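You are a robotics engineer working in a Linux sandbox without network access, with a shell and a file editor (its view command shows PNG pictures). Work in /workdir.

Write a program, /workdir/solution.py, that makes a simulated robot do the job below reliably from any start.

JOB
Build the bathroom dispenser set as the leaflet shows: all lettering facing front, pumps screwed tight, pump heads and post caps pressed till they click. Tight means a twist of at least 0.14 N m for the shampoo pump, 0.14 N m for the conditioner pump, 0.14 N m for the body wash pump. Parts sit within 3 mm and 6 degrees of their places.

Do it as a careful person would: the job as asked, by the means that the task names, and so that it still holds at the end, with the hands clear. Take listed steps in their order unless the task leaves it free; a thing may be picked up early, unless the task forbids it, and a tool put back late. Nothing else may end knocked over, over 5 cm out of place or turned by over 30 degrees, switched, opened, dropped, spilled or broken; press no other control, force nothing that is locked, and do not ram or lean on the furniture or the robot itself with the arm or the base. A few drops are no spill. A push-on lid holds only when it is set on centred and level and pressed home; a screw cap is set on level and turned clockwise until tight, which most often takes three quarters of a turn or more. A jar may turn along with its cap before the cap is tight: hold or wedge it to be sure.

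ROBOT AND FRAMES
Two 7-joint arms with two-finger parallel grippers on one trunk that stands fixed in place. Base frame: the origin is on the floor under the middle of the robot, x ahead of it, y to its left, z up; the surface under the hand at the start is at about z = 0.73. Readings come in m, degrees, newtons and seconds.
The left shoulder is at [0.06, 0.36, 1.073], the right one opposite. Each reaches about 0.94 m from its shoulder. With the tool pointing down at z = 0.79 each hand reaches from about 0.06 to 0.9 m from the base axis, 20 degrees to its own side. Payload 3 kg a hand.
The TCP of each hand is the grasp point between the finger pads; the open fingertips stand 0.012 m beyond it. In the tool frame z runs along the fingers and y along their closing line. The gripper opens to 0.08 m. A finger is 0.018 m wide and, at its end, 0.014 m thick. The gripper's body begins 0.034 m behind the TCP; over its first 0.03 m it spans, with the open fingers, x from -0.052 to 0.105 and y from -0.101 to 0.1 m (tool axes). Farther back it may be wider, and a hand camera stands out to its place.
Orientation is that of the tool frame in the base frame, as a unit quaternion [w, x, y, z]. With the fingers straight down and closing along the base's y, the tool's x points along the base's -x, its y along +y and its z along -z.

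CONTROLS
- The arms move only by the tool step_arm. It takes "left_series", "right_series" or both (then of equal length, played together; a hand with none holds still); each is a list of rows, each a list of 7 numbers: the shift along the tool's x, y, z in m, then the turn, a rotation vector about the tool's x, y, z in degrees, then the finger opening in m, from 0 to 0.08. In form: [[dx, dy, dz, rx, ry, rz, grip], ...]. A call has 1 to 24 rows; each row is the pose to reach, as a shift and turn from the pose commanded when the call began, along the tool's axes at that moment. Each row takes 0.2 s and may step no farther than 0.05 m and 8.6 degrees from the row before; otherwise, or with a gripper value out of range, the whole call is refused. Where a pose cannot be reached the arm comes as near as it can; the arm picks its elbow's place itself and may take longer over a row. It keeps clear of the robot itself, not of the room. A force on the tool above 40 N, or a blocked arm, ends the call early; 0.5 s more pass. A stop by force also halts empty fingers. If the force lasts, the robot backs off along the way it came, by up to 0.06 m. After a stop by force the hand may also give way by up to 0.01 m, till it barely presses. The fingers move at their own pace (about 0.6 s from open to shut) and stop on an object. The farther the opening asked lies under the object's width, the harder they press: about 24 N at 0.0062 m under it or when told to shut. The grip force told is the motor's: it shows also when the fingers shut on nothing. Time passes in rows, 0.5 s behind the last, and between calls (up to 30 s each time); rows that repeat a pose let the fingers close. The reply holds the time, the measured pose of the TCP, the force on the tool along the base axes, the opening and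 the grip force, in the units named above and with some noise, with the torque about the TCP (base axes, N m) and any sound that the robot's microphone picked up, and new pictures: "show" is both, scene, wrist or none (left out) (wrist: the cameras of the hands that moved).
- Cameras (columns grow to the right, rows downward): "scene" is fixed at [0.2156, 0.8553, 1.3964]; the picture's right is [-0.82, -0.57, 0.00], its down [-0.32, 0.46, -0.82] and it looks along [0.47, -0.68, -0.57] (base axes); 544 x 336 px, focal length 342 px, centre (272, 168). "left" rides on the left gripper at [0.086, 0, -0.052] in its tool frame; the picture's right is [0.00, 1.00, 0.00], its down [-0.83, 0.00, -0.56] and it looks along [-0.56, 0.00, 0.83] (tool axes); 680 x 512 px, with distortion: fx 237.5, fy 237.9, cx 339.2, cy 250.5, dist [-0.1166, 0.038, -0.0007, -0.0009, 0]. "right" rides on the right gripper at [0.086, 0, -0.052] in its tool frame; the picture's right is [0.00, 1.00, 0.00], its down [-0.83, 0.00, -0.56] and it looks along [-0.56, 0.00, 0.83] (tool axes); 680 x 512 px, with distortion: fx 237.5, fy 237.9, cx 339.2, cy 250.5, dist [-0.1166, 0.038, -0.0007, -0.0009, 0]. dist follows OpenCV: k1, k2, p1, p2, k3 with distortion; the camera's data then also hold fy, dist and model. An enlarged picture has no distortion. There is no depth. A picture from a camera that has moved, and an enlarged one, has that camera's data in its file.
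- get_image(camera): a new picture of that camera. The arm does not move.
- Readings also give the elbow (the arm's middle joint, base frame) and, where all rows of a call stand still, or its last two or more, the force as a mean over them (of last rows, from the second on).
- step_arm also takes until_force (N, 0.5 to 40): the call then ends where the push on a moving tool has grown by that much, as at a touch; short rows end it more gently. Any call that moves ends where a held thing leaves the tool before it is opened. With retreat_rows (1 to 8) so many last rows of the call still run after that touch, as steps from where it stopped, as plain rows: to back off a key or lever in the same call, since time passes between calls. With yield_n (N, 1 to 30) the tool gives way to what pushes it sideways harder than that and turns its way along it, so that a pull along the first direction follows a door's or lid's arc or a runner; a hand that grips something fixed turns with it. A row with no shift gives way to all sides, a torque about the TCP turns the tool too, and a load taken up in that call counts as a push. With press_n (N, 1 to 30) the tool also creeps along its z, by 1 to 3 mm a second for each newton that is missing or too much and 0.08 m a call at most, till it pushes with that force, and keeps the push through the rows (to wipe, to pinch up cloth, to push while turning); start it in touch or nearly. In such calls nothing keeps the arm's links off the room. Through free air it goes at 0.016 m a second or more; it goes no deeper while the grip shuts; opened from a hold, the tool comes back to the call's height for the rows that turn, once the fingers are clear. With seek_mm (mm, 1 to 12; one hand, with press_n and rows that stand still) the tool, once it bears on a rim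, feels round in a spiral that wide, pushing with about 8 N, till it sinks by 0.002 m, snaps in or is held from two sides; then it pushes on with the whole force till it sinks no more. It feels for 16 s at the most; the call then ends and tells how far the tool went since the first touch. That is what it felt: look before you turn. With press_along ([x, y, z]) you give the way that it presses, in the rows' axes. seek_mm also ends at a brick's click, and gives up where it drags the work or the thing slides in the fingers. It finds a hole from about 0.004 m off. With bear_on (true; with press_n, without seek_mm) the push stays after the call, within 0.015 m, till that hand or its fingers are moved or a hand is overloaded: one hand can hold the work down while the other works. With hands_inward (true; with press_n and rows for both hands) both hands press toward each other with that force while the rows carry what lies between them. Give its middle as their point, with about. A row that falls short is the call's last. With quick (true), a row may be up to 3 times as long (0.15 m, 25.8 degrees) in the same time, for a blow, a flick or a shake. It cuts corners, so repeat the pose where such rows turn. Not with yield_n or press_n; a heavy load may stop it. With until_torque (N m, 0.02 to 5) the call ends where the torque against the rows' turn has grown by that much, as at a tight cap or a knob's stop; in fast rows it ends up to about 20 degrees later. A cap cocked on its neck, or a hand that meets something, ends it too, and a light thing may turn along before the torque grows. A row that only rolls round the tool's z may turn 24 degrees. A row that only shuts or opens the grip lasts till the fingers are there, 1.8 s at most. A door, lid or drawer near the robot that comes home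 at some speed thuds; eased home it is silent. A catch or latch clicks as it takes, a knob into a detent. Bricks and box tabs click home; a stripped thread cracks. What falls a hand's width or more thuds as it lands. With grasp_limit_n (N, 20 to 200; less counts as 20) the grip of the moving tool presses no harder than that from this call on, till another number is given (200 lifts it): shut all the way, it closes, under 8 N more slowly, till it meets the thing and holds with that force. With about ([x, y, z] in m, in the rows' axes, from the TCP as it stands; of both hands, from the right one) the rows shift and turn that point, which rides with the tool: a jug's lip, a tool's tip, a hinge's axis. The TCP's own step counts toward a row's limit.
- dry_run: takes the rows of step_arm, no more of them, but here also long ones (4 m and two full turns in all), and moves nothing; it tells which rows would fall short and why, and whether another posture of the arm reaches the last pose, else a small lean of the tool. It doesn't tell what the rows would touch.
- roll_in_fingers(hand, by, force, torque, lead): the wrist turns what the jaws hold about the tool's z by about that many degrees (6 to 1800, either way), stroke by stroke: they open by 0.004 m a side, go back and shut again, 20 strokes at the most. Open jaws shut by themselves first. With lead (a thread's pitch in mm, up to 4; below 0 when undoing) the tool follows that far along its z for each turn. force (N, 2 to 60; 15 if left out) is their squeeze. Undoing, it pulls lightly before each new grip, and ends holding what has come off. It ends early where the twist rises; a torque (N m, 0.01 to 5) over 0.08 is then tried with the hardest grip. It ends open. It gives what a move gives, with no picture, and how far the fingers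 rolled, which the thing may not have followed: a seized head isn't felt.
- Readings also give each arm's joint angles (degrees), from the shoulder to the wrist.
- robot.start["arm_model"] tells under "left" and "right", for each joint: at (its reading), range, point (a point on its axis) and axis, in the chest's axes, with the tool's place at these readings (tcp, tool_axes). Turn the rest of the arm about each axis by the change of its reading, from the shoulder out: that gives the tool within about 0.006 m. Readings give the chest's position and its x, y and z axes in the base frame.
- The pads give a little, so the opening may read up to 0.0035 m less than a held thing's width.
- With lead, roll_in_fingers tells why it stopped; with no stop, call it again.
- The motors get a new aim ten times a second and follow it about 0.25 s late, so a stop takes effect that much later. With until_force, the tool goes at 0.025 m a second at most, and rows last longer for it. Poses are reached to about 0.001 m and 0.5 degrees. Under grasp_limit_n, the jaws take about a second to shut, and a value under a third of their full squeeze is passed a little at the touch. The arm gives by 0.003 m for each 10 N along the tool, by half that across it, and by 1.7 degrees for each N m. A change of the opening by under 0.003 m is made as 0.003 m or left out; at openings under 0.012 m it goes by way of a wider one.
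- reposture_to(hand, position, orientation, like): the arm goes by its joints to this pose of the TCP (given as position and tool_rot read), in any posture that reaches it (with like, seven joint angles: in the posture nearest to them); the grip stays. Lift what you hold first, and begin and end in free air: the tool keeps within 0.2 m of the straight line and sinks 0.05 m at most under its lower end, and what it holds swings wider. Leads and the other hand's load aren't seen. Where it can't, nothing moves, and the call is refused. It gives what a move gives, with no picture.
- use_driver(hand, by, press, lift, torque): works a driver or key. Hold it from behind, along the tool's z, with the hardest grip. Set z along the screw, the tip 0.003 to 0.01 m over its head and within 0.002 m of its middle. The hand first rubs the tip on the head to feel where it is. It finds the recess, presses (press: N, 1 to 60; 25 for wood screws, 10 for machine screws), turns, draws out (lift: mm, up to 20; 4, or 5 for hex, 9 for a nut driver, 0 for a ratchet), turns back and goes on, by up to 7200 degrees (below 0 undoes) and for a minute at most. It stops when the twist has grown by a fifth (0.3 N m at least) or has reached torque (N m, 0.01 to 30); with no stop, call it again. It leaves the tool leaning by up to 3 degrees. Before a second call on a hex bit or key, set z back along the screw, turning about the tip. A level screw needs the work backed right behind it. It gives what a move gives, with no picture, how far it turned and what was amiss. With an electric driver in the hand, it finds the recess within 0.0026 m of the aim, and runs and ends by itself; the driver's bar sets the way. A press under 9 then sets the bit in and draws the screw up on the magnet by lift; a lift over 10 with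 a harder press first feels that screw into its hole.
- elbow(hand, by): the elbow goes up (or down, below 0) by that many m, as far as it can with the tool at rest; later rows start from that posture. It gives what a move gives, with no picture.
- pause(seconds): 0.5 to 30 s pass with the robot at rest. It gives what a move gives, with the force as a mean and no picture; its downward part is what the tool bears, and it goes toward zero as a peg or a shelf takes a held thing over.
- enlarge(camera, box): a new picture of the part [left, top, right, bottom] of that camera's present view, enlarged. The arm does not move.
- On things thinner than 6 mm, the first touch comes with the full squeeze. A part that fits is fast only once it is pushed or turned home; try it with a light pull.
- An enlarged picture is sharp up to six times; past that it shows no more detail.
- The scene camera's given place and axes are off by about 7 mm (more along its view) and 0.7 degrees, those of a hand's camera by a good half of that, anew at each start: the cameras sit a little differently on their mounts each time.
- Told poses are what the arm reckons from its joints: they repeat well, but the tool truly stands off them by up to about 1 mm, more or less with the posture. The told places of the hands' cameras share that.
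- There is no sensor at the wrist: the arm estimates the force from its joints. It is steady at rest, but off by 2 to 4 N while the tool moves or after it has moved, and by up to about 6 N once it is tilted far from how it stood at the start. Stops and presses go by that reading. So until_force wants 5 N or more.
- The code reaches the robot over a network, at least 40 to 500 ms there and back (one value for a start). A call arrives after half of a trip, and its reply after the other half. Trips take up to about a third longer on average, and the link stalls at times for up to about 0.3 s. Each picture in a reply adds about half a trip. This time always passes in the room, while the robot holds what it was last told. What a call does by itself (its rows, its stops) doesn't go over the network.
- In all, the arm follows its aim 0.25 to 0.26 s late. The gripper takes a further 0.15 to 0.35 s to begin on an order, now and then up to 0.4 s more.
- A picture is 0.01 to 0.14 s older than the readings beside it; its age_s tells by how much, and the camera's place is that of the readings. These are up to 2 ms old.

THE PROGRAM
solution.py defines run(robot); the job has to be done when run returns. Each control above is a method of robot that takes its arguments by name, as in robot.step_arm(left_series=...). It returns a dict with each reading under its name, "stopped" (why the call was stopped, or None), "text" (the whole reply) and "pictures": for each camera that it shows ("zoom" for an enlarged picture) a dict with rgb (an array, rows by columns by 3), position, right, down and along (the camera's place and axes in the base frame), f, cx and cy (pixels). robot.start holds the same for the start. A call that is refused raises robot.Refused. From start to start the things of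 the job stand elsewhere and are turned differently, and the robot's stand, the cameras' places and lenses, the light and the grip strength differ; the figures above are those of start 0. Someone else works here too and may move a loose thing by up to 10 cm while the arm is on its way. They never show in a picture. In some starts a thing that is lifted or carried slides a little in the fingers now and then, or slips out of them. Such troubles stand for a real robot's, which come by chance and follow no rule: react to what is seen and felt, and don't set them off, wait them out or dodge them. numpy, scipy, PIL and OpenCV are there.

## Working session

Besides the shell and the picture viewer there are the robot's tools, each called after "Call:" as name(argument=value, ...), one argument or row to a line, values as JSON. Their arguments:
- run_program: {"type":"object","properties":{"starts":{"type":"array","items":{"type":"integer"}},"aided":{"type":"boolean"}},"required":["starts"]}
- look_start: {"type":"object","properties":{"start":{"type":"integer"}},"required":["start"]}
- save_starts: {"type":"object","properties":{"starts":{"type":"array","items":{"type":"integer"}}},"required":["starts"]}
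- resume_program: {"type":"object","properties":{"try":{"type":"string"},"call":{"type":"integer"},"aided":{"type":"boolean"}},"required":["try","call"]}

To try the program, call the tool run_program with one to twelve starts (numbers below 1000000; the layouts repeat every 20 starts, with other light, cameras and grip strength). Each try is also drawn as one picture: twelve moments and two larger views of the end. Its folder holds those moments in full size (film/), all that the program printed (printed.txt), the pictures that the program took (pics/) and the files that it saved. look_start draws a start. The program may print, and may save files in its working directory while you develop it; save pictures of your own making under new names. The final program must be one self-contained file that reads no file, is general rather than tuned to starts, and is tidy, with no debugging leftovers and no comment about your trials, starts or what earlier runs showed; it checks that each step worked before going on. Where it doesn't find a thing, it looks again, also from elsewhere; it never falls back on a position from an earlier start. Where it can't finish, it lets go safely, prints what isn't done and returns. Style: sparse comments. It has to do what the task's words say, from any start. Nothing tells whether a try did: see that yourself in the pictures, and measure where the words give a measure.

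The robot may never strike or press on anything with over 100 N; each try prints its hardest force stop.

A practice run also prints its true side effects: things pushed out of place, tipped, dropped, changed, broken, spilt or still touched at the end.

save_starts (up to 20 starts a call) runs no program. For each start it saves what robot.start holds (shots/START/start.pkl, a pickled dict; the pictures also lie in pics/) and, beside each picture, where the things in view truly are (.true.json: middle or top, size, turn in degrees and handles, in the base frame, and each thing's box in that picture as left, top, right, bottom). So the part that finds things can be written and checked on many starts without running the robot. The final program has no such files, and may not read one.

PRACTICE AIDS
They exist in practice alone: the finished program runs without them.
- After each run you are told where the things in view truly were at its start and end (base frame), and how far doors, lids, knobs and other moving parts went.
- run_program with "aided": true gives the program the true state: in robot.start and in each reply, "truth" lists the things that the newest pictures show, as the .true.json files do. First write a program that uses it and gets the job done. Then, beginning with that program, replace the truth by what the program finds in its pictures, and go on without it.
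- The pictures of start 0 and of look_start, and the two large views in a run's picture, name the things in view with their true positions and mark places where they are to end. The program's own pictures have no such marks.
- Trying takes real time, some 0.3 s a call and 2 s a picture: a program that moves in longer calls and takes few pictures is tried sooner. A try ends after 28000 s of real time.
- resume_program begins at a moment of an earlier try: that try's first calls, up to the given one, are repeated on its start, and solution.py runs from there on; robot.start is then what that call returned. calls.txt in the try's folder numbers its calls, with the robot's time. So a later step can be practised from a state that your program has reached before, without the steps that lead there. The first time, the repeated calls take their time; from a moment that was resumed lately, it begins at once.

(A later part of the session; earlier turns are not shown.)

```bash
cd /workdir/dev; cat p4_scene.py
```

```text
# ---------------------------------------------------------------- the things of the job

# Tints against the table's: log red/green, log blue/green, their tolerance, least and most log brightness.
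TABLE, DARK, LIGHT = (0, 0, 0.05, -0.8, 0.5), (0.125, -0.07, 0.06, -4, -0.25), (0.135, -0.1, 0.075, -0.5, 2)
GOLD, WOOD = (0.27, -0.65, 0.3, -2, 2), (0.36, -0.45, 0.14, -1.5, 1)
BROWN, GREEN = (0.62, -0.45, 0.24, -4, -0.3), (-0.14, -0.38, 0.13, -2, 0.3)
SILVER, GLARE = (0.125, -0.07, 0.08, -0.1, 2), (0.125, -0.07, 0.7)


@dataclasses.dataclass(eq=False)
class Grasp:
    dislike: float
    pose: np.ndarray
    width: float


def grasps(width, z, yaws=(0,), pitches=(0,), y=0.0, ahead=0.0, dislike=0.0):
    """Tool poses in a part's frame; ahead is away from the camera's side, and a pitch above zero raises the camera."""
    return [Grasp(dislike + abs(pitch) / 40, mm(0, y, z, yaw) @ mm(ahead, pitch=pitch) @ DOWN, width * MM)
            for pitch in pitches for yaw in yaws]


def flank_grasps(width, heights, pitches, out, dislike):
    """Grasps from any of four sides, this far out from the part's axis, with the camera to either end."""
    return [grasp for z in heights for way in (1, -1)
            for grasp in grasps(width, z, range(0, 360, 90), way * np.array(pitches), 0, way * out, dislike)]


# A way to lie: length, width and heights of a level area of the thing's colour,
# the poses that it may have from under the middle of that area, and the doubt that it lies so.
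Lie = collections.namedtuple('Lie', 'patch poses doubt', defaults=([np.eye(4)], 0.0))


def tumbled(pitches, gaps, rolls=(0,)):
    """Poses of a bottle that leans by these angles, its lowest edge by these gaps over the table."""
    return [mm(z=gap + 5.5 + 18.5 * np.sin(np.radians(pitch)) + 42.5 * abs(np.cos(np.radians(pitch))), pitch=pitch)
            @ mm(z=-48, yaw=roll) for pitch in pitches for gap in gaps for roll in rolls]


class Thing:
    """Lengths are in millimetres, angles in degrees; a symmetry of 0 means round."""
    lies = ()       # the ways it may lie on the table
    outline = 360   # symmetry of its outline
    symmetry = 360  # symmetry that its place allows
    draw = 10.0     # lift that takes it clear of where it is kept
    low = False     # whether it is carried just over the table
    depth = 0.0     # how far it goes into its place
    rim = None      # the last part of that way, which is a close fit, if not all of it
    snug = 0.0      # this near to where it rests it is past the rim
    proud = 0.0     # how far over its place it rests till it is pressed or screwed
    drop = 0.0      # how far over its place it is let go
    aside = 0.0     # how far it is held aside so as not to hide the stand
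    face = None     # its lettering: half width, y, lowest and highest z
    slots = ()      # where it keeps parts

    def __init__(self, name, colour, goal=None, host=None):
        self.name, self.colour, self.goal, self.host = name, colour, goal, host
        self.pose, self.rack, self.fronts, self.tries = None, None, [0], collections.Counter()
        self.seated = self.done = False

    def solid(self):
        return self.shape, self.pose

    def is_at(self, T):
        return self.pose is not None and any(
            apart(self.pose, P)[0] < 5 * MM and apart(self.pose, P)[1] < 12 for P in twins(T, self.outline))


class Stand(Thing):
    shape, lies, draw, low = STAND, [Lie((240, 100, 5))], 15.0, True
    grasps = (grasps(57.6, 32, (0, 180), (15, 22), y=16.3) + grasps(57.6, 32, (0, 180), y=16.3, ahead=24, dislike=1.0)
              + grasps(57.6, 32, (0, 180), y=16.3, ahead=38, dislike=1.5))


class Bottle(Thing):
    shape, outline, face = BOTTLE, 90, (10, -24, 46, 78)
    draw, low, depth, snug, aside = 24.0, True, 23.0, 11.0, 70.0
    lies = [Lie((46, 46, 70, 17)), Lie((92, 44, 44), tumbled((66, 78, 90, 102), (0, 11)), 0.2),
            Lie((92, 44, 70), tumbled((54, 66, 78, 90, 102), (0, 20, 35)), 0.25),
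            Lie((46, 46, 70), tumbled((0, 14, 28, 42), (0, 14, 30), (0, 45)), 0.3)]
    grasps = (grasps(23.1, 110, (0, 180)) + grasps(23.1, 110, (90, 270, 45, 135, 225, 315), dislike=0.1)
              + grasps(23.1, 112, range(0, 360, 30), (-15, 15, -30, 30))
              + flank_grasps(48, (74,), (45, 35, 55), 10, 0.3) + flank_grasps(48, (50, 74, 22), (90, 70, 110), 10, 0.0)
              + flank_grasps(23.1, (110,), (90, 65, 115), 2, 0.3) + flank_grasps(48, (50, 80, 16), (90, 70, 110), 20, 0.5))


class Bar(Thing):
    shape, outline, symmetry, depth, snug, drop, aside = BAR, 180, 180, 25.5, 12.0, 4.0, 110.0
    lies = [Lie((240, 40, 17), [mm(z=12)]), Lie((240, 40, 5), doubt=0.05)]
    grasps = grasps(40, 7) + grasps(40, 9, pitches=(-15, 15)) + grasps(40, 13.3, dislike=0.5)


class Cap(Thing):
    shape, lies, outline, symmetry, depth, snug, proud = CAP, [Lie((16, 16, 5))], 0, 0, 11.5, 5.0, 1.5
    grasps = grasps(18, 16) + grasps(18, 17, (0, 10), (-10, 10, -20, 20, -30, 35), dislike=0.3)


class Pump(Thing):
    shape, outline, symmetry, draw, depth, rim, snug, proud = PUMP, 0, 0, 100.0, 97.0, 13.0, 3.5, 6.0
    grasps = grasps(31, 15)


class Head(Thing):
    shape, lies, depth, snug, proud = HEAD, [Lie((22, 22, 17))], 10.5, 2.0, 6.5
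    grasps = (grasps(24, 17, (90,)) + grasps(24, 17, (62, 118, 270, 242, 298), dislike=0.15)
              + grasps(47.8, 17, (0, 180), (0, -20, 20), y=-11.9, dislike=0.5)
              + grasps(24, 18, (90, 270, 62, 118, 242, 298), (-10, 10, -20, 20, -30, 35), dislike=0.3))


class Plate(Thing):
    shape, outline, draw, depth, snug, face = PLATE, 180, 25.0, 7.3, 3.6, (18, -2, 12, 24)
    grasps = [Grasp(abs(pitch + 26) / 20, mm(0, 0, 23.3, 90, pitch) @ mm(z=12) @ DOWN, 50 * MM) for pitch in (-26, -23, -30)]


class PumpRack(Thing):
    shape, lies, outline = PUMP_RACK, [Lie((190, 44, 5, 96))], 180
    slots = [mm(58.3 * k, 0, 100) for k in (-1, 0, 1)]
    tops = np.array([(11 * np.cos(a), 11 * np.sin(a), 16) for a in np.arange(0, 6.2, 0.2)]) * MM


class PlateRack(Thing):
    shape, lies, outline = PLATE_RACK, [Lie((230, 34, 5))], 180
    slots = [mm(82 * k, 0, 4) for k in (-1, 0, 1)]
    tops = np.array([(x, 0, 27) for x in range(-20, 21, 2)]) * MM


class BarRest(Thing):
    shape = BAR_REST


def turns(period, step):
    return np.arange(0, period, step) if period else [0]


def twins(T, symmetry):
    """The poses that are the same as T to a thing of this symmetry."""
    return [T @ mm(yaw=a) for a in range(0, 360, symmetry or 20)]


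# ---------------------------------------------------------------- finding them

def tint(rgb):
    log = np.log(rgb + 6.0)
    return np.stack([log[..., 0] - log[..., 1], log[..., 2] - log[..., 1], log.mean(-1)], -1)


def tints(view, P):
    rgb = sample(view.tone, view.project(P))
    return np.where(rgb.min(-1, keepdims=True) > 242, GLARE, tint(rgb) - view.lens.table)


def is_colour(t, colour):
    a, b, tolerance, low, high = colour
    return (np.hypot(t[..., 0] - a, t[..., 1] - b) < tolerance) & (t[..., 2] > low) & (t[..., 2] < high)


def table_tint(views, level):
    """The tint of the table, the bluest large surface ahead of the robot."""
    P = np.array([(x, y, level) for x in np.arange(0.45, 0.85, 0.01) for y in np.arange(-0.4, 0.4, 0.01)])
    t = np.concatenate([tint(sample(v.tone, v.project(P[v.shows(P)]))) for v in views])
    blue = t[:, 1] - t[:, 0]
    return np.median(t[np.abs(blue - np.percentile(blue, 85)) < 0.05], 0)


def nearest(views, point, count=3):
    showing = [view for view in views if view.shows(point[None], 25)[0]]
    return sorted(showing, key=lambda view: np.linalg.norm(view.eye() - point))[:count]


def face_points(face, T):
    half, y, low, high = face
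    return apply(T, np.array([[(x, y, z) for x in np.arange(-half, half + 1)] for z in np.arange(low, high + 1)]) * MM)


def faces(eye, face, T, others):
    """How squarely the face shows from eye; 0 where it is hidden."""
    P = face_points(face, T)[::4, ::4].reshape(-1, 3)
    if any(shape.hides(apply(inv(O), P), apply(inv(O), eye)).any() for shape, O in others):
        return 0.0
    return max(0.0, unit(eye - P.mean(0)) @ -T[:3, 1])


def lettering(view, face, T):
    """Contrast of fine detail on the face."""
    tone = np.log(sample(view.tone, view.project(face_points(face, T))).mean(-1) + 14)
    return (ndimage.gaussian_filter(tone, 0.8) - ndimage.gaussian_filter(tone, 2.5))[3:-3, 3:-3].std()


class Plan:
    """The table from above, cell by cell, as the survey pictures show it."""
    CELL, CORNER, SIZE = 3 * MM, np.array([0.22, -0.75]), (300, 510)

    def __init__(self, views, level):
        self.views, self.level, self._layers, self.known = views, level, {}, []
        self.cells = np.stack(np.meshgrid(*map(np.arange, self.SIZE), indexing='ij'), -1) * self.CELL + self.CORNER
        self.unexplained = [np.ones(v.size[::-1], np.uint8) for v in views]
        self.open = np.ones(self.SIZE, bool)

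    def inside(self, T, length, width):
        Q = (self.cells - T[:2, 3]) @ rot(EZ * np.radians(yaw_of(T)))[:2, :2]
        return (np.abs(Q) < np.array([length, width]) * MM / 2).all(-1)

    def explain(self, shape, T):
        """Leaves the pixels of a known thing out of later searches."""
        self.known.append((shape, T))
        for view, mask in zip(self.views, self.unexplained):
            for hull in shape.hulls:
                P = apply(T, hull + 2.5 * MM * np.sign(hull - hull.mean(0)))
                if apply(inv(view.pose()), P)[:, 2].min() > 0.02:
                    cv2.fillConvexPoly(mask, cv2.convexHull(np.int32(view.project(P).round())), 0)

    def share(self, height, colour, other=False, anywhere=False):
        """For each cell, the share of the views that show the colour (or any other) at this height over it."""
        if height not in self._layers:
            P = np.c_[self.cells.reshape(-1, 2), np.full(np.prod(self.SIZE), self.level + height * MM)]
            seen = [(v, np.int32(np.nonzero(v.shows(P, hand=False))[0])) for v in self.views]
            self._layers[height] = [(i, np.int16(v.project(P[i]).round()), np.float32(tints(v, P[i]))) for v, i in seen]
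        votes, count = np.zeros((2, np.prod(self.SIZE)), np.float32)
        for (i, uv, t), mask in zip(self._layers[height], self.unexplained):
            free = mask[uv[:, 1], uv[:, 0]] | anywhere
            votes[i] += free * (is_colour(t, colour) != other)
            count[i] += free
        return (votes / np.maximum(count, 1.2)).reshape(self.SIZE)

    def peaks(self, image, template, radius, yaws, keep):
        """Where template(x, y) fits the image best: (score, x, y, yaw)."""
        ticks = np.arange(-int(radius * MM / self.CELL), int(radius * MM / self.CELL) + 1) * self.CELL / MM
        u, v = np.meshgrid(ticks, ticks, indexing='ij')
        scores = []
        for a in np.radians(yaws):
            kernel = np.float32(template(u * np.cos(a) + v * np.sin(a), v * np.cos(a) - u * np.sin(a)))
            scores.append(cv2.filter2D(np.float32(image), -1, kernel / kernel[kernel > 0].sum()))
        best, turn = np.max(scores, 0), np.argmax(scores, 0)
        found = []
        while len(found) < keep and best.max() > 0.25:
            i = np.unravel_index(best.argmax(), best.shape)
            found.append((best[i], *(self.cells[i] / MM), yaws[turn[i]]))
            best[np.linalg.norm(self.cells - self.cells[i], axis=-1) < 1.5 * radius * MM] = 0
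        return found

    def find_table(self):
        """The middle of the table's top and its size."""
        blobs, _ = ndimage.label(ndimage.binary_opening(self.share(0, TABLE) > 0.2, iterations=3))
        top = self.cells[blobs == 1 + np.bincount(blobs.ravel())[1:].argmax()]
        middle, size, angle = cv2.minAreaRect((top / MM).astype(np.float32))
        return mm(*middle, self.level / MM, wrap(angle, 90)), np.array(size if abs(wrap(angle, 180)) < 45 else size[::-1])

    def find_leaflet(self):
        """The foot of the leaflet, by the piece of the table that it covers, or None."""
        def template(x, y):
            inner, outer = (abs(x) < 210) & (y > 0) & (y < 130), (abs(x) < 235) & (y > -25) & (y < 130)
            return inner - 1.5 * (outer & ~inner)

        covered = (self.share(0, TABLE) <= 0.2) & self.open
        for score, x, y, yaw in self.peaks(covered, template, 270, np.arange(-110, -69), 1):
            if score > 0.6:
                return mm(x, y, self.level / MM, yaw)
        return None

    def settle(self, shape, poses, span, fallen):
        """The best fit near the poses, level unless the thing has fallen, and the share of its outline that shows."""
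        views = nearest(self.views, apply(poses[0], shape.bounds[0]), 3 + fallen)
        if not views:
            return None, -1.0
        if not fallen:
            T = search(shape, poses, views, span, 2, self.known)[0][1]
            return fit(shape, T, views, reach=(3, 2, 1.5), others=self.known)
        return max((fit(shape, T, views, (1, 1, 0.01, 0.3, 0.3, 1), (7, 5, 4, 3, 3, 2, 1.5), self.known)
                    for _, T in search(shape, poses, views[:3], 2 * span, 4, self.known, 6)), key=lambda pair: pair[1])

    def find(self, thing):
        """The thing's pose by its colour and outline, or None."""
        best = (1.0, None)
        for (length, width, *heights), postures, doubt in thing.lies:
            long, fallen = length > width, len(postures) > 1
            image = self.open * self.share(heights[0], thing.colour, anywhere=fallen)
            for height in heights:
                image *= self.share(height, TABLE, True, fallen) ** 2

            def template(x, y):
                return (np.maximum(abs(x / length), abs(y / width)) if long else np.hypot(x, y) / length) < 0.5

            for score, x, y, yaw in self.peaks(image, template, 0.6 * length, turns(180 * long, 4), 2 if fallen else 7):
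                period, swing = 360 if fallen else thing.outline, 2 if length > 100 else 5
                yaws = [yaw + a + d * swing for a in turns(period, 180) for d in range(-3, 4)] if long else turns(period, 20 if fallen else 9)
                if score - doubt + 0.9 > best[0]:
                    poses = [mm(x, y, self.level / MM, a) @ P for a in yaws for P in postures]
                    T, share = self.settle(thing.shape, poses, 6 + length / 16, fallen)
                    note('cand', thing, T, score, share, doubt)
                    best = max(best, (score + share - doubt, T), key=lambda pair: pair[0])
        return best[1]

    def find_in(self, rack):
        """Poses and tints of what stands in a rack's slots, fronts taken to face the robot."""
        T = min(twins(rack.pose, 180), key=lambda T: -T[0, 1])
        poses = [T @ slot for slot in rack.slots]
        return [(P, np.median(np.concatenate([tints(v, apply(P, rack.tops)) for v in nearest(self.views, P[:3, 3])]), 0))
                for P in poses]
```

```bash
cd /workdir/dev; cat p5_bench.py
```

```text
# ---------------------------------------------------------------- the bench: what is where, and how to get there

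CLOSE = (2, 1.5, 1, 0.7, 0.5)


class Bench:
    ROOM = 20 * MM

    def __init__(self, robot):
        self.robot, self.level = robot, 0.73
        self.arms = [Arm(robot, 'right'), Arm(robot, 'left')]
        self.stand = Stand('stand', DARK)
        names, xs = ('shampoo', 'conditioner', 'body wash'), (-PITCH, 0, PITCH)
        self.bottles = [Bottle(f'{n} bottle', c, mm(x, POCKET_Y, SEAT))
                        for n, c, x in zip(names, (BROWN, GREEN, LIGHT), xs)]
        self.bar = Bar('lock bar', LIGHT, mm(0, POCKET_Y, POST_TOP))
        self.caps = [Cap(f'{n} post cap', DARK, mm(x, POCKET_Y, CAP_SEAT))
                     for n, x in (('left', -POST_X), ('right', POST_X))]
        self.pumps = [Pump(f'{n} pump', c, mm(x, POCKET_Y, PUMP_SEAT), host)
                      for n, c, x, host in zip(names, (GOLD, DARK, SILVER), xs, self.bottles)]
        self.heads = [Head(f'{n} pump head', c, mm(x, POCKET_Y, HEAD_SEAT), host)
                      for n, c, x, host in zip(names, (GOLD, DARK, SILVER), xs, self.pumps)]
        self.plates = [Plate(f'{n} name plate', c, mm(x, SLOT_Y, SEAT))
                       for n, c, x in zip(names, (BROWN, GREEN, LIGHT), xs)]
        self.plates[1].drop = 5.7
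        self.pump_rack, self.plate_rack = PumpRack('pump rack', WOOD), PlateRack('plate rack', WOOD)
        self.bar_rest = BarRest('rest', WOOD)
        self.parts = [*self.bottles, self.bar, *self.caps, *self.pumps, *self.heads, *self.plates[::2], self.plates[1]]
        self.things = [self.pump_rack, self.stand, *self.bottles, self.plate_rack, self.bar, *self.heads, *self.caps,
                       *self.pumps, *self.plates, self.bar_rest]
        self.table = self.table_size = self.leaflet = None
        self.fixtures, self.views, self.surveys, self.stale = [], [], 0, True

    # ---- room

    def solids(self, *but):
        held = [arm.load for arm in self.arms]
        return self.fixtures + [t.solid() for t in self.things if t.pose is not None and t not in (*but, *held)]

    def gaps(self, balls, T, solids, most=ROOM):
        return np.array([shape.gap(balls, inv(O) @ T, most) for shape, O in solids])

    def is_free(self, arm, T, gap):
        return arm.slack(T) > 0 and self.gaps(arm.balls(), T, self.solids()).min() > gap

    def on_table(self, P, margin):
        return (np.abs(apply(inv(self.table), P))[..., :2] < self.table_size * MM / 2 - margin).all()

    def move_stand(self, T):
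        """Notes a new pose of the stand and of what is on it."""
        for part in self.parts:
            if part.seated:
                part.pose = T @ inv(self.stand.pose) @ part.pose
        self.stand.pose = T

    def ceiling(self):
        """A height over all loose things, wherever they may have been moved."""
        tops = [apply(T, shape.corners())[:, 2].max() for shape, T in self.solids()[len(self.fixtures):]]
        return max([self.level + 0.14] + tops) + 0.012

    def route(self, arm, start, goal, balls, solids, floor, care=0.7):
        """The lowest way from start to goal that keeps clear and crosses above floor, as poses to pass, or None.
        The last three are its way down from that height. Near the ends it keeps the share care of their clearance."""
        ends = [(care * self.gaps(balls, T, solids, 0.03) - 1.5 * MM, T[:2, 3]) for T in (start, goal)]
        widening = 0.2 * care * (np.arange(len(solids)) > 0)

        def clear(T):
            needs = [gaps + widening * np.linalg.norm(T[:2, 3] - place) for gaps, place in ends]
            return (self.gaps(balls, T, solids) >= np.minimum(np.minimum(*needs), 0.75 * self.ROOM)).all()

        def above_floor(T):
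            return raised(T, max(0, floor - apply(T, balls[:, :3])[:, 2].min()))

        for lift, out in itertools.product(np.arange(0, 0.3, 0.02), (0, 0.08)):
            a, d = start @ frame(-EZ * out), goal @ frame(-EZ * out)
            b, c = (raised(T, max(above_floor(a)[2, 3], above_floor(d)[2, 3]) + lift - T[2, 3]) for T in (a, d))
            middle, across = (b + c)[:3, 3] / 2, unit(np.cross(EZ, (c - b)[:3, 3]))
            pivots = [c[:3, 3], b[:3, 3], middle - 0.05 * EX] if apart(b, c)[1] > 20 else []
            if arm.load and not floor and not out:
                pivots += [p for p in middle + np.outer((0.09, -0.09, 0.18, -0.18), across) if self.on_table(p, 0.07)]
            for turn in [[]] + [[frame(p, b[:3, :3]), frame(p, c[:3, :3])] for p in pivots]:
                vias = [arm.within_reach(T) for T in (a, b, *turn, c, above_floor(d), d)] + [goal]
                path = [T for p, q in zip([start] + vias, vias) for T in arm.line(p, q, 0.02, eased=False)]
                if all(arm.slack(T) > 0 for T in turn) and all(clear(T) for T in path[::-4] + path):
                    return vias
        return None

    def move(self, arm, goal, low=False):
        """Goes to goal over the top of all loose things, or low between them, and feels its way down."""
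        floor, step = (0.0, 0.025) if low else (self.ceiling(), 0.045)
        routes = (self.route(arm, arm.aim, goal, arm.balls(), self.solids(), floor, care) for care in (0.7, 0.35, 0.1))
        vias = next(filter(None, routes), None)
        if vias is None:
            raise Trouble(f'no clear way for the {arm.side} arm')
        if vias[-3][2, 3] - goal[2, 3] < 0.01:
            return arm.go(*vias, step=step)
        arm.go(*vias[:-2], step=step)
        if arm.feel(*vias[-2:], step=0.012, force=10):
            raise Trouble(f'the {arm.side} hand met something on its way down')

    def clearing(self, arm, T):
        """A pose over T where the arm has room to change its posture."""
        lift = self.ceiling() + 0.07 - apply(T, arm.balls()[:, :3])[:, 2].min()
        return arm.within_reach(raised(T, max(lift, 0)), 0.3)

    def come_out(self, arm):
        """Brings an elbow that has swung aside back; leaves a cramped place away from the shoulder first."""
        if arm.swung(90 if arm.load else 50) and not (arm.load and arm.load.low and not arm.elbow_out):
            outward = arm.within_reach(raised(arm.aim, 0.02), 0.32)
            if arm.elbow_out and self.is_free(arm, outward, 0.008):
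                self.move(arm, outward, low=True)
            self.move(arm, self.clearing(arm, arm.aim))
            arm.unwind()

    def park(self, arm):
        if not arm.parked():
            self.come_out(arm)
            self.move(arm, arm.home)
            arm.unwind()

    def travel(self, arm, goal, low=False, then=None):
        """Parks the other arm and goes to goal, with the elbow swung out if the pose that comes then needs it."""
        self.park(next(other for other in self.arms if other is not arm))
        self.come_out(arm)
        if then is not None and arm.cramped(then):
            self.move(arm, self.clearing(arm, goal))
            arm.reposture(arm.aim, ELBOW_OUT)
        self.move(arm, goal, low)

    def viewpoints(self, arm, point, distance, off):
        """Free poses from which the hand's camera sees the point."""
        poses = [arm.within_reach(arm.facing(point, distance, yaw, 0, off)) for yaw in range(0, 360, 15)]
        return [T for T in poses if arm.would_see(T, point) and self.is_free(arm, T, 0.75 * self.ROOM)]

    # ---- surveying

    def survey(self):
        """Pictures of the table from each hand, from other places than the last time."""
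        stops = (500, 450), (720, 420), (720, 140), (500, 110), (420, 290)
        dx, dy, yaw = ((0, 0, 0), (-40, 50, 20), (-20, -50, -20))[self.surveys % 3]
        self.views, self.surveys = [], self.surveys + 1
        for arm in self.arms:
            arm.opening = 0.08
            for x, y in stops:
                self.travel(arm, arm.within_reach(mm(x + dx, arm.sign * (y + dy), 1090, arm.sign * yaw) @ DOWN))
                arm.unwind()
                self.views.append(arm.look(box=[120, 0, 560, 330]))
            if arm.fingers is None:
                arm.lens.table = table_tint(self.views[-len(stops):], self.level)
                arm.sight_fingers()

    def look_round(self):
        """Surveys the table, up to three times while something is missing, and notes where each thing is."""
        for _ in range(3):
            self.survey()
            if all(arm.calibrated for arm in self.arms):
                self.find_stand()
            else:
                self.take_stock([self.pump_rack, self.stand])
                if self.stand.pose is None:
                    raise Trouble('the stand was not found')
                for arm in self.arms[::-1]:
                    self.calibrate(arm)
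            self.take_stock([t for t in self.things if t.lies and not t.seated and t is not self.stand])
            if all(t.pose is not None for t in self.things if t.lies):
                break
        self.stale = False

    def find_stand(self):
        """Finds the stand, with what is on it, in the survey pictures."""
        whole, T = Shape(3).include(STAND, ZERO), self.stand.pose
        for part in self.parts:
            if part.seated:
                whole.include(part.shape, part.goal[:3, 3])
        if T is None:
            T = self.plan([]).find(self.stand)
            if T is None:
                raise Trouble('the stand was not found')
        views, best = nearest(self.views, T[:3, 3], 4), (T, 0.0)
        for span, turns_tried, step in ((8, (-4, -2, 0, 2, 4), 2), (115, range(-60, 61, 4), 4)):
            guesses = [T @ mm(yaw=a + back) for a in turns_tried for back in (0, 180)[:1 + (self.stand.pose is None)]]
            fits = [fit(whole, G, views, reach=(4, 3, 2, 1.5)) for _, G in search(whole, guesses, views, span, step, keep=3)]
            best = max(best, *fits, key=lambda pair: pair[1])
            note('found', self.stand, *best)
            if best[1] > 0.75:
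                break
        if best[1] < 0.55:
            if not any(part.seated for part in self.parts):
                self.stand.pose = None
            raise Trouble('the stand was not found')
        self.move_stand(best[0])

    def plan(self, sought):
        """The plan of the table's open part, less the things that are not sought."""
        plan = Plan(self.views, self.level)
        if self.table is None:
            self.table, self.table_size = plan.find_table()
        plan.open = plan.inside(self.table @ mm(-35), *(self.table_size - (76, 6)))
        if self.leaflet is None:
            self.leaflet = plan.find_leaflet()
        if self.leaflet is not None:
            plan.open &= ~plan.inside(self.leaflet @ mm(0, 150), 432, 308)
        self.furnish()
        for solid in self.solids(*sought)[1:]:
            plan.explain(*solid)
        return plan

    def take_stock(self, things):
        """Finds these things in the survey pictures."""
        plan, moved = self.plan(things), []
        for thing in things:
            T = plan.find(thing)
            if T is not None and not thing.is_at(T):
                note('found', thing, T)
                moved += [thing, *self.note_move(plan, thing, T)]
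            for item in (thing, *self.kept_in(thing)):
                if item.pose is not None:
                    plan.explain(*item.solid())
        for thing in moved:
            if thing.face:
                thing.fronts = list(range(0, 360, thing.outline))
                for view in self.views:
                    self.read_faces(thing, view)

    def furnish(self):
        """The table's top, which runs on into its neighbours, the wall behind it and the leaflet."""
        length, width = self.table_size
        self.table[2, 3] = self.level
        self.fixtures = [(Shape(1000).box(0, 0, -40, 0, length, 3 * width), self.table),
                         (Shape(1000).box(length / 2 + 50, 0, 0, 900, 100, 3 * width), self.table)]
        if self.leaflet is not None:
            self.fixtures.append((LEAFLET, self.leaflet @ LEAFLET_LEAN))

    def kept_in(self, rack):
        return [part for part in self.parts if part.rack is rack and part.pose is not None]

    def note_move(self, plan, thing, T):
        """Notes the thing's pose and that of what comes with it. Returns the parts that are new."""
        old, thing.pose = thing.pose, T
        if thing is self.bar and self.bar_rest.pose is None:
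            self.bar_rest.pose = raised(T, self.level - T[2, 3])
        if not thing.slots:
            return []
        if old is not None:
            thing.pose = min(twins(T, 180), key=lambda P: apart(P, old)[1])
            for part in self.kept_in(thing):
                part.pose = thing.pose @ inv(old) @ part.pose
            return []
        found, pumps = plan.find_in(thing), thing is self.pump_rack
        first = found.pop(np.argmax([t[0] - t[1] if pumps else t[0] for _, t in found]))
        found.sort(key=lambda pair: pair[1][2 if pumps else 0])
        for part, (P, _) in zip(self.pumps if pumps else self.plates, [first] + found):
            part.pose, part.rack = P, thing
        return self.kept_in(thing)

    def calibrate(self, arm):
        """Works out how the hand's camera sits, from its fingers and three sides of the stand."""
        middle = apply(self.stand.pose, 0.03 * EZ)
        poses = self.viewpoints(arm, middle, 0.27, 15)
        views = []
        for roll in (-45, 45, 120):
            self.travel(arm, min(poses, key=lambda T: abs(arm.roll(T) - arm.sign * roll)))
            arm.unwind()
            views.append(arm.look(apply(self.stand.pose, STAND.corners(0.005))))
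        T = search(STAND, [self.stand.pose @ mm(yaw=a + d) for a in (0, 180) for d in (-2, 0, 2)], views, 8, 2)[0][1]
        sight = Sight(STAND, T, views, (1, 1, 0.003, 0, 0, 1))
        refine([arm.fingers, sight], (4, 4, 3, 3, 2, 2, 1.5, 1, 0.7), arm.lens)
        sight.views = views + [v for v in self.views if v.lens is arm.lens]
        refine([arm.fingers, sight], (2, 1.5, 1.2, 0.8, 0.6, 0.5), arm.lens)
        note(f'calibrated {arm.side}', self.stand, sight.pose, sight.share, np.round(arm.lens.error * 1000, 1))
        if sight.share < 0.4:
            raise Trouble('the stand does not look as expected')
        self.stand.pose, self.level, arm.calibrated = sight.pose, sight.pose[2, 3], True

    # ---- looking closely

    def sight(self, arm, thing, spread, spans, enough, least):
        """The thing's pose in a close picture, sought ever wider till enough of its outline shows, and the picture."""
        others, best = self.solids(thing)[1:], (None, 0.0, None)
        if arm.load:
            others.append((arm.load.shape, arm.pose @ arm.held))
        spread = np.array(spread) * (1, 1, 1, 1, 1, bool(thing.outline))
        for span in spans:
            T, view = thing.pose, arm.look(apply(thing.pose, thing.shape.corners((span + 2) * MM)))
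            if span:
                step = min(3, 0.17 / thing.shape.bounds[1][0])
                count = round((7 + span / 4) / step) if thing.outline else 0
                guesses = [spun(T, k * step) for k in range(-count, count + 1)]
                T = search(thing.shape, guesses, [view], span, 1 + span / 40, others)[0][1]
            T, share = fit(thing.shape, T, [view], spread, CLOSE, others)
            note('sight', thing, T, share)
            if share > best[1] + 0.03:
                best = T, share, view
            if best[1] > enough:
                break
        if best[1] < least:
            raise Trouble(f'the {thing.name} is not where it was')
        return best[::2]

    def locate(self, arm, thing):
        """Looks whether the thing is where it was, and notes its exact pose. Returns the picture."""
        thing.pose, view = self.sight(arm, thing, (1, 1, 4e-4, 0, 0, 1), (8, 24), 0.68, 0.42)
        return view

    def read_faces(self, thing, view):
        """Rules out blank faces as the thing's front; once one is left, turns the pose to it."""
        others = self.solids(thing)[1:]
        for yaw in list(thing.fronts):
            T = thing.pose @ mm(yaw=yaw)
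            quality = faces(view.eye(), thing.face, T, others) * view.scale(T[:3, 3])
            if len(thing.fronts) > 1 and quality > 330 and view.shows(face_points(thing.face, T).reshape(-1, 3)).all():
                contrast = lettering(view, thing.face, T)
                note('face', thing, T, contrast, quality)
                if contrast > 0.035:
                    thing.fronts = [yaw]
                elif contrast < 0.018:
                    thing.fronts.remove(yaw)
        if len(thing.fronts) == 1:
            thing.pose, thing.fronts = thing.pose @ mm(yaw=thing.fronts[0]), [0]

    def find_front(self, thing):
        """Looks round the thing till its lettered face is known."""
        been = []
        while len(thing.fronts) > 1:
            middle, others = apply(thing.pose, EZ * MM * np.mean(thing.face[2:])), self.solids(thing)[1:]

            def worth(option):
                arm, T = option
                seen = [faces(arm.eye(T), thing.face, thing.pose @ mm(yaw=yaw), others) for yaw in thing.fronts]
                return np.minimum(seen, 0.35).sum() - abs(arm.roll(T)) / 1e4 - apart(arm.aim, T)[0] / 20

            options = [(arm, T) for arm in self.arms for distance in (0.2, 0.28)
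                       for T in self.viewpoints(arm, middle, distance, -10) if all(apart(T, B)[1] > 20 for B in been)]
            if not options or len(been) > 4:
                raise Trouble(f'the lettering of the {thing.name} was not seen')
            arm, T = max(options, key=worth)
            been.append(T)
            arm.opening = 0.08
            self.travel(arm, T)
            self.read_faces(thing, self.locate(arm, thing))
```

```bash
cd /workdir/dev; cat p6_plan.py
```

```text
# ---------------------------------------------------------------- planning

OPEN_TO_TAKE, OPEN_TO_LEAVE = 12 * MM, 8 * MM
Way = collections.namedtuple('Way', 'cost arm grasp start goal')


class Planner(Bench):
    def awkwardness(self, arm, part, T, grasp, lift, play, solids):
        """How near taking or leaving the part at T comes to a limit or a solid; infinite if it can't be done."""
        tool = T @ grasp.pose
        lifted = raised(tool, lift * MM)
        slack = min(arm.slack(tool), arm.slack(lifted))
        if slack < 0:
            return np.inf
        hand, gaps, hover = hand_skin(round(grasp.width + play, 3)), np.inf, arm.hover(tool)
        solids = [solid for solid in solids if not (part.drop and solid[0] is part.shape)] + [(part.shape, T)]
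        for P in (tool, (tool + hover) / 2, hover, lifted):
            gaps = np.minimum(gaps, self.gaps(hand, P, solids, 5 * MM))
            if gaps.min() < 0.3 * MM:
                return np.inf
        return (np.maximum(1 - gaps / (4 * MM), 0) ** 2).sum() + 1.5 * max(1 - slack, 0) ** 2 + arm.cramped(tool)

    def easiest(self, arm, part, T, grasp, lift, play, solids):
        """The least awkward of the poses that are the same as T to the part, with its awkwardness."""
        best, facing = (np.inf, T), 0.0 if part.symmetry else wrap(yaw_of(self.stand.pose) + 90)
        for P in sorted(twins(T, part.symmetry), key=lambda P: abs(wrap(closing_yaw(P @ grasp.pose) - facing))):
            best = min(best, (self.awkwardness(arm, part, P, grasp, lift, play, solids), P), key=lambda pair: pair[0])
            if best[0] < 0.1:
                break
        return best

    def choose(self, part, start, goal, solids=None, enough=0.0):
        """The best way to bring the part from start to goal with one grasp."""
        solids = solids or self.solids(part)
        best = Way(np.inf, None, None, start, goal)
        arms = sorted(self.arms, key=lambda arm: arm.stretch(start @ DOWN))
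        for grasp, arm in itertools.product(part.grasps, arms):
            dislike = grasp.dislike + 0.4 * part.tries[arm, grasp]
            if dislike + 0.05 < best.cost > enough:
                take, P = self.easiest(arm, part, start, grasp, part.draw, OPEN_TO_TAKE, solids)
                if dislike + take + 0.05 < best.cost:
                    leave, Q = self.easiest(arm, part, goal, grasp, part.depth + 12, OPEN_TO_LEAVE, solids)
                    best = min(best, Way(dislike + take + leave, arm, grasp, P, Q), key=lambda way: way.cost)
        return best

    def small_parts(self, but):
        return [t for t in self.caps + self.heads if t is not but and t.pose is not None and not t.seated]

    def in_the_way(self, part):
        """The small parts to be set aside so that the hand gets at this one."""
        cost, small = self.choose(part, part.pose, part.pose, enough=2).cost, self.small_parts(part)
        way = self.choose(part, part.pose, part.pose, self.solids(part, *small), enough=0.5)
        if way.cost + 2.5 >= cost:
            return []
        alone, *beside = [self.awkwardness(way.arm, part, way.start, way.grasp, part.draw, OPEN_TO_TAKE, solids)
                          for solids in [[]] + [[t.solid()] for t in small]]
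        return [t for t, awkward in zip(small, beside) if awkward > alone + 0.3]

    def place_of(self, part, stand=None):
        """Where the part is to be let go."""
        T = (self.stand.pose if stand is None else stand) @ part.goal
        if part.host and part.host.seated:
            T[:2, 3] = part.host.pose[:2, 3]
        return raised(T, part.drop * MM)

    def rehearse(self, stand):
        """How awkward the whole job would be with the stand at this pose."""
        poses = {thing: thing.pose for thing in self.things if thing.pose is not None} | {self.stand: stand}
        total = 0.0
        for part in self.parts:
            goal = self.place_of(part, stand)
            start = poses.pop(part, goal)
            solids = self.fixtures + [(thing.shape, T) for thing, T in poses.items()]
            cost = np.inf
            for T in twins(start, part.outline) if part.face else [start]:
                if cost > 0.7:
                    cost = min(cost, self.choose(part, T, goal, solids, enough=0.7).cost)
            if cost > 2 and part.lies:
                solids = self.fixtures + [(thing.shape, T) for thing, T in poses.items() if thing not in self.small_parts(part)]
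                cost = min(cost, 2 + sum(self.choose(part, T, T, solids, enough=0.7).cost for T in (start, goal)))
            total, poses[part] = total + np.clip(cost - 0.7, 0, 10), stand @ part.goal
        return total

    def free_spots(self, thing, poses, margin):
        """How far the thing's footprint would be from all else at each pose; zero off the table."""
        others = [t for t in self.things if t is not thing and t.pose is not None]
        P = np.concatenate([apply(t.pose, t.shape.table[::3, :3]) for t in others])
        radii = np.concatenate([t.shape.table[::3, 12] for t in others])
        if self.leaflet is not None:
            foot = apply(self.leaflet, np.arange(-0.21, 0.211, 0.01)[:, None] * EX)
            P, radii = np.concatenate([P, foot]), np.concatenate([radii, np.full(len(foot), 0.01)])
        middle, half = thing.shape.bounds
        room = []
        for T in poses:
            beyond = np.maximum(np.abs(apply(inv(T), P) - middle) - half, 0)[:, :2]
            room.append(self.on_table(apply(T, thing.shape.corners()), margin) * (np.linalg.norm(beyond, axis=1) - radii).min())
        return np.array(room)

    def carrying_cost(self, T):
        """How awkward it is to bring the stand to T, and how high it has to be lifted for that."""
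        way = self.choose(self.stand, self.stand.pose, T, enough=0.8)
        if way.arm is None:
            return np.inf
        start, goal = (raised(P @ way.grasp.pose, self.stand.draw * MM) for P in (way.start, way.goal))
        balls = loaded_hand(way.grasp.width, STAND, inv(way.grasp.pose))
        vias = self.route(way.arm, start, goal, balls, self.solids(self.stand), 0.0)
        return np.inf if vias is None else way.cost + (max(P[2, 3] for P in vias) - start[2, 3]) * (30 + abs(way.grasp.pose[0, 3]) * 1e4)

    def spot_for_stand(self):
        """The cost of the best pose in which the stand faces the robot and both hands can work on it, and that pose."""
        here = self.stand.pose
        poses = [here] + [mm(x, y, self.level / MM, yaw) for x in range(440, 701, 20) for y in range(-160, 161, 20)
                          for yaw in range(-150, -29, 10)]
        room = self.free_spots(self.stand, poses, 0.02)
        costs = np.array([(wrap(yaw_of(T) + 90) / 50) ** 2 + ((T[0, 3] - 0.52) / 0.13) ** 2 + (T[1, 3] / 0.15) ** 2
                          + 2 * apart(T, here)[0] for T in poses]) + 3 * np.maximum(1 - room / 0.05, 0) ** 2
        costs[1:][room[1:] < 0.012] = np.inf
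        costs[0] -= 1.0
        best, tried = (np.inf, here), []
        for k in np.argsort(costs):
            T = poses[k]
            if costs[k] + 0.5 >= best[0] or len(tried) > (11 if best[0] < 10 else 24):
                break
            if all(apart(T, O)[0] > 0.035 or apart(T, O)[1] > 15 for O in tried):
                tried.append(T)
                cost = costs[k] + (self.carrying_cost(T) if k else 0.0)
                if cost + 0.3 < best[0]:
                    total = self.rehearse(T)
                    note('spot', self.stand, T, costs[k], room[k], cost - costs[k], total)
                    best = min(best, (cost + total, T), key=lambda pair: pair[0])
        return best

    def bottles_in_the_way(self):
        """The bottles to be set aside so that the stand can be turned, and the stand's spot."""
        poses = {bottle: bottle.pose for bottle in self.bottles if bottle.pose is not None}
        cost, spot = self.spot_for_stand()
        near = sorted(poses, key=lambda bottle: apart(bottle.pose, self.stand.pose)[0])
        aside = []
        for count, bottle in enumerate(near, 1):
            if cost < 4 or apart(bottle.pose, self.stand.pose)[0] > 0.25:
                break
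            bottle.pose = None
            without = self.spot_for_stand()
            if without[0] + 1.5 * (count - len(aside)) < cost:
                (cost, spot), aside = without, near[:count]
        for bottle, T in poses.items():
            bottle.pose = T
        return aside, spot

    def stopover(self, part, goal, away_from=()):
        """A free pose on the table by which the part can get to goal."""
        def reached(A, B):
            return any(max(arm.stretch(T @ part.grasps[0].pose) for T in (A, B)) < reach for arm in self.arms)

        reach = max(0.69, *(min(arm.stretch(T @ part.grasps[0].pose) for arm in self.arms) + 0.001 for T in (part.pose, goal)))
        spots = [mm(x, y, self.level / MM) for x in range(400, 781, 20) for y in range(-420, 481, 30)]
        spots = [T for T in spots if reached(part.pose, T) and reached(T, goal) and all(apart(T, O)[0] > 0.21 for O in away_from)]
        room = self.free_spots(part, spots, 0.03)
        costs = [apart(T, part.pose)[0] + 2 * max(T[0, 3] - 0.62, 0) + 8 * max(0.06 - r, 0) for T, r in zip(spots, room)]
        solids, best = self.solids(part), (np.inf, None)
        for k in [k for k in np.argsort(costs) if room[k] > 0.02][:15]:
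            for yaw in turns(part.symmetry, 30):
                T = spots[k] @ mm(yaw=yaw)
                cost = self.choose(part, T, goal, solids, enough=0.3).cost
                if cost < best[0]:
                    cost += self.choose(part, part.pose, T, solids, enough=0.3).cost
                    best = min(best, (cost, T), key=lambda pair: pair[0])
            if best[0] < 1.5:
                break
        if best[1] is None:
            raise Trouble(f'no way was found to bring the {part.name} to its place')
        return best[1]
```

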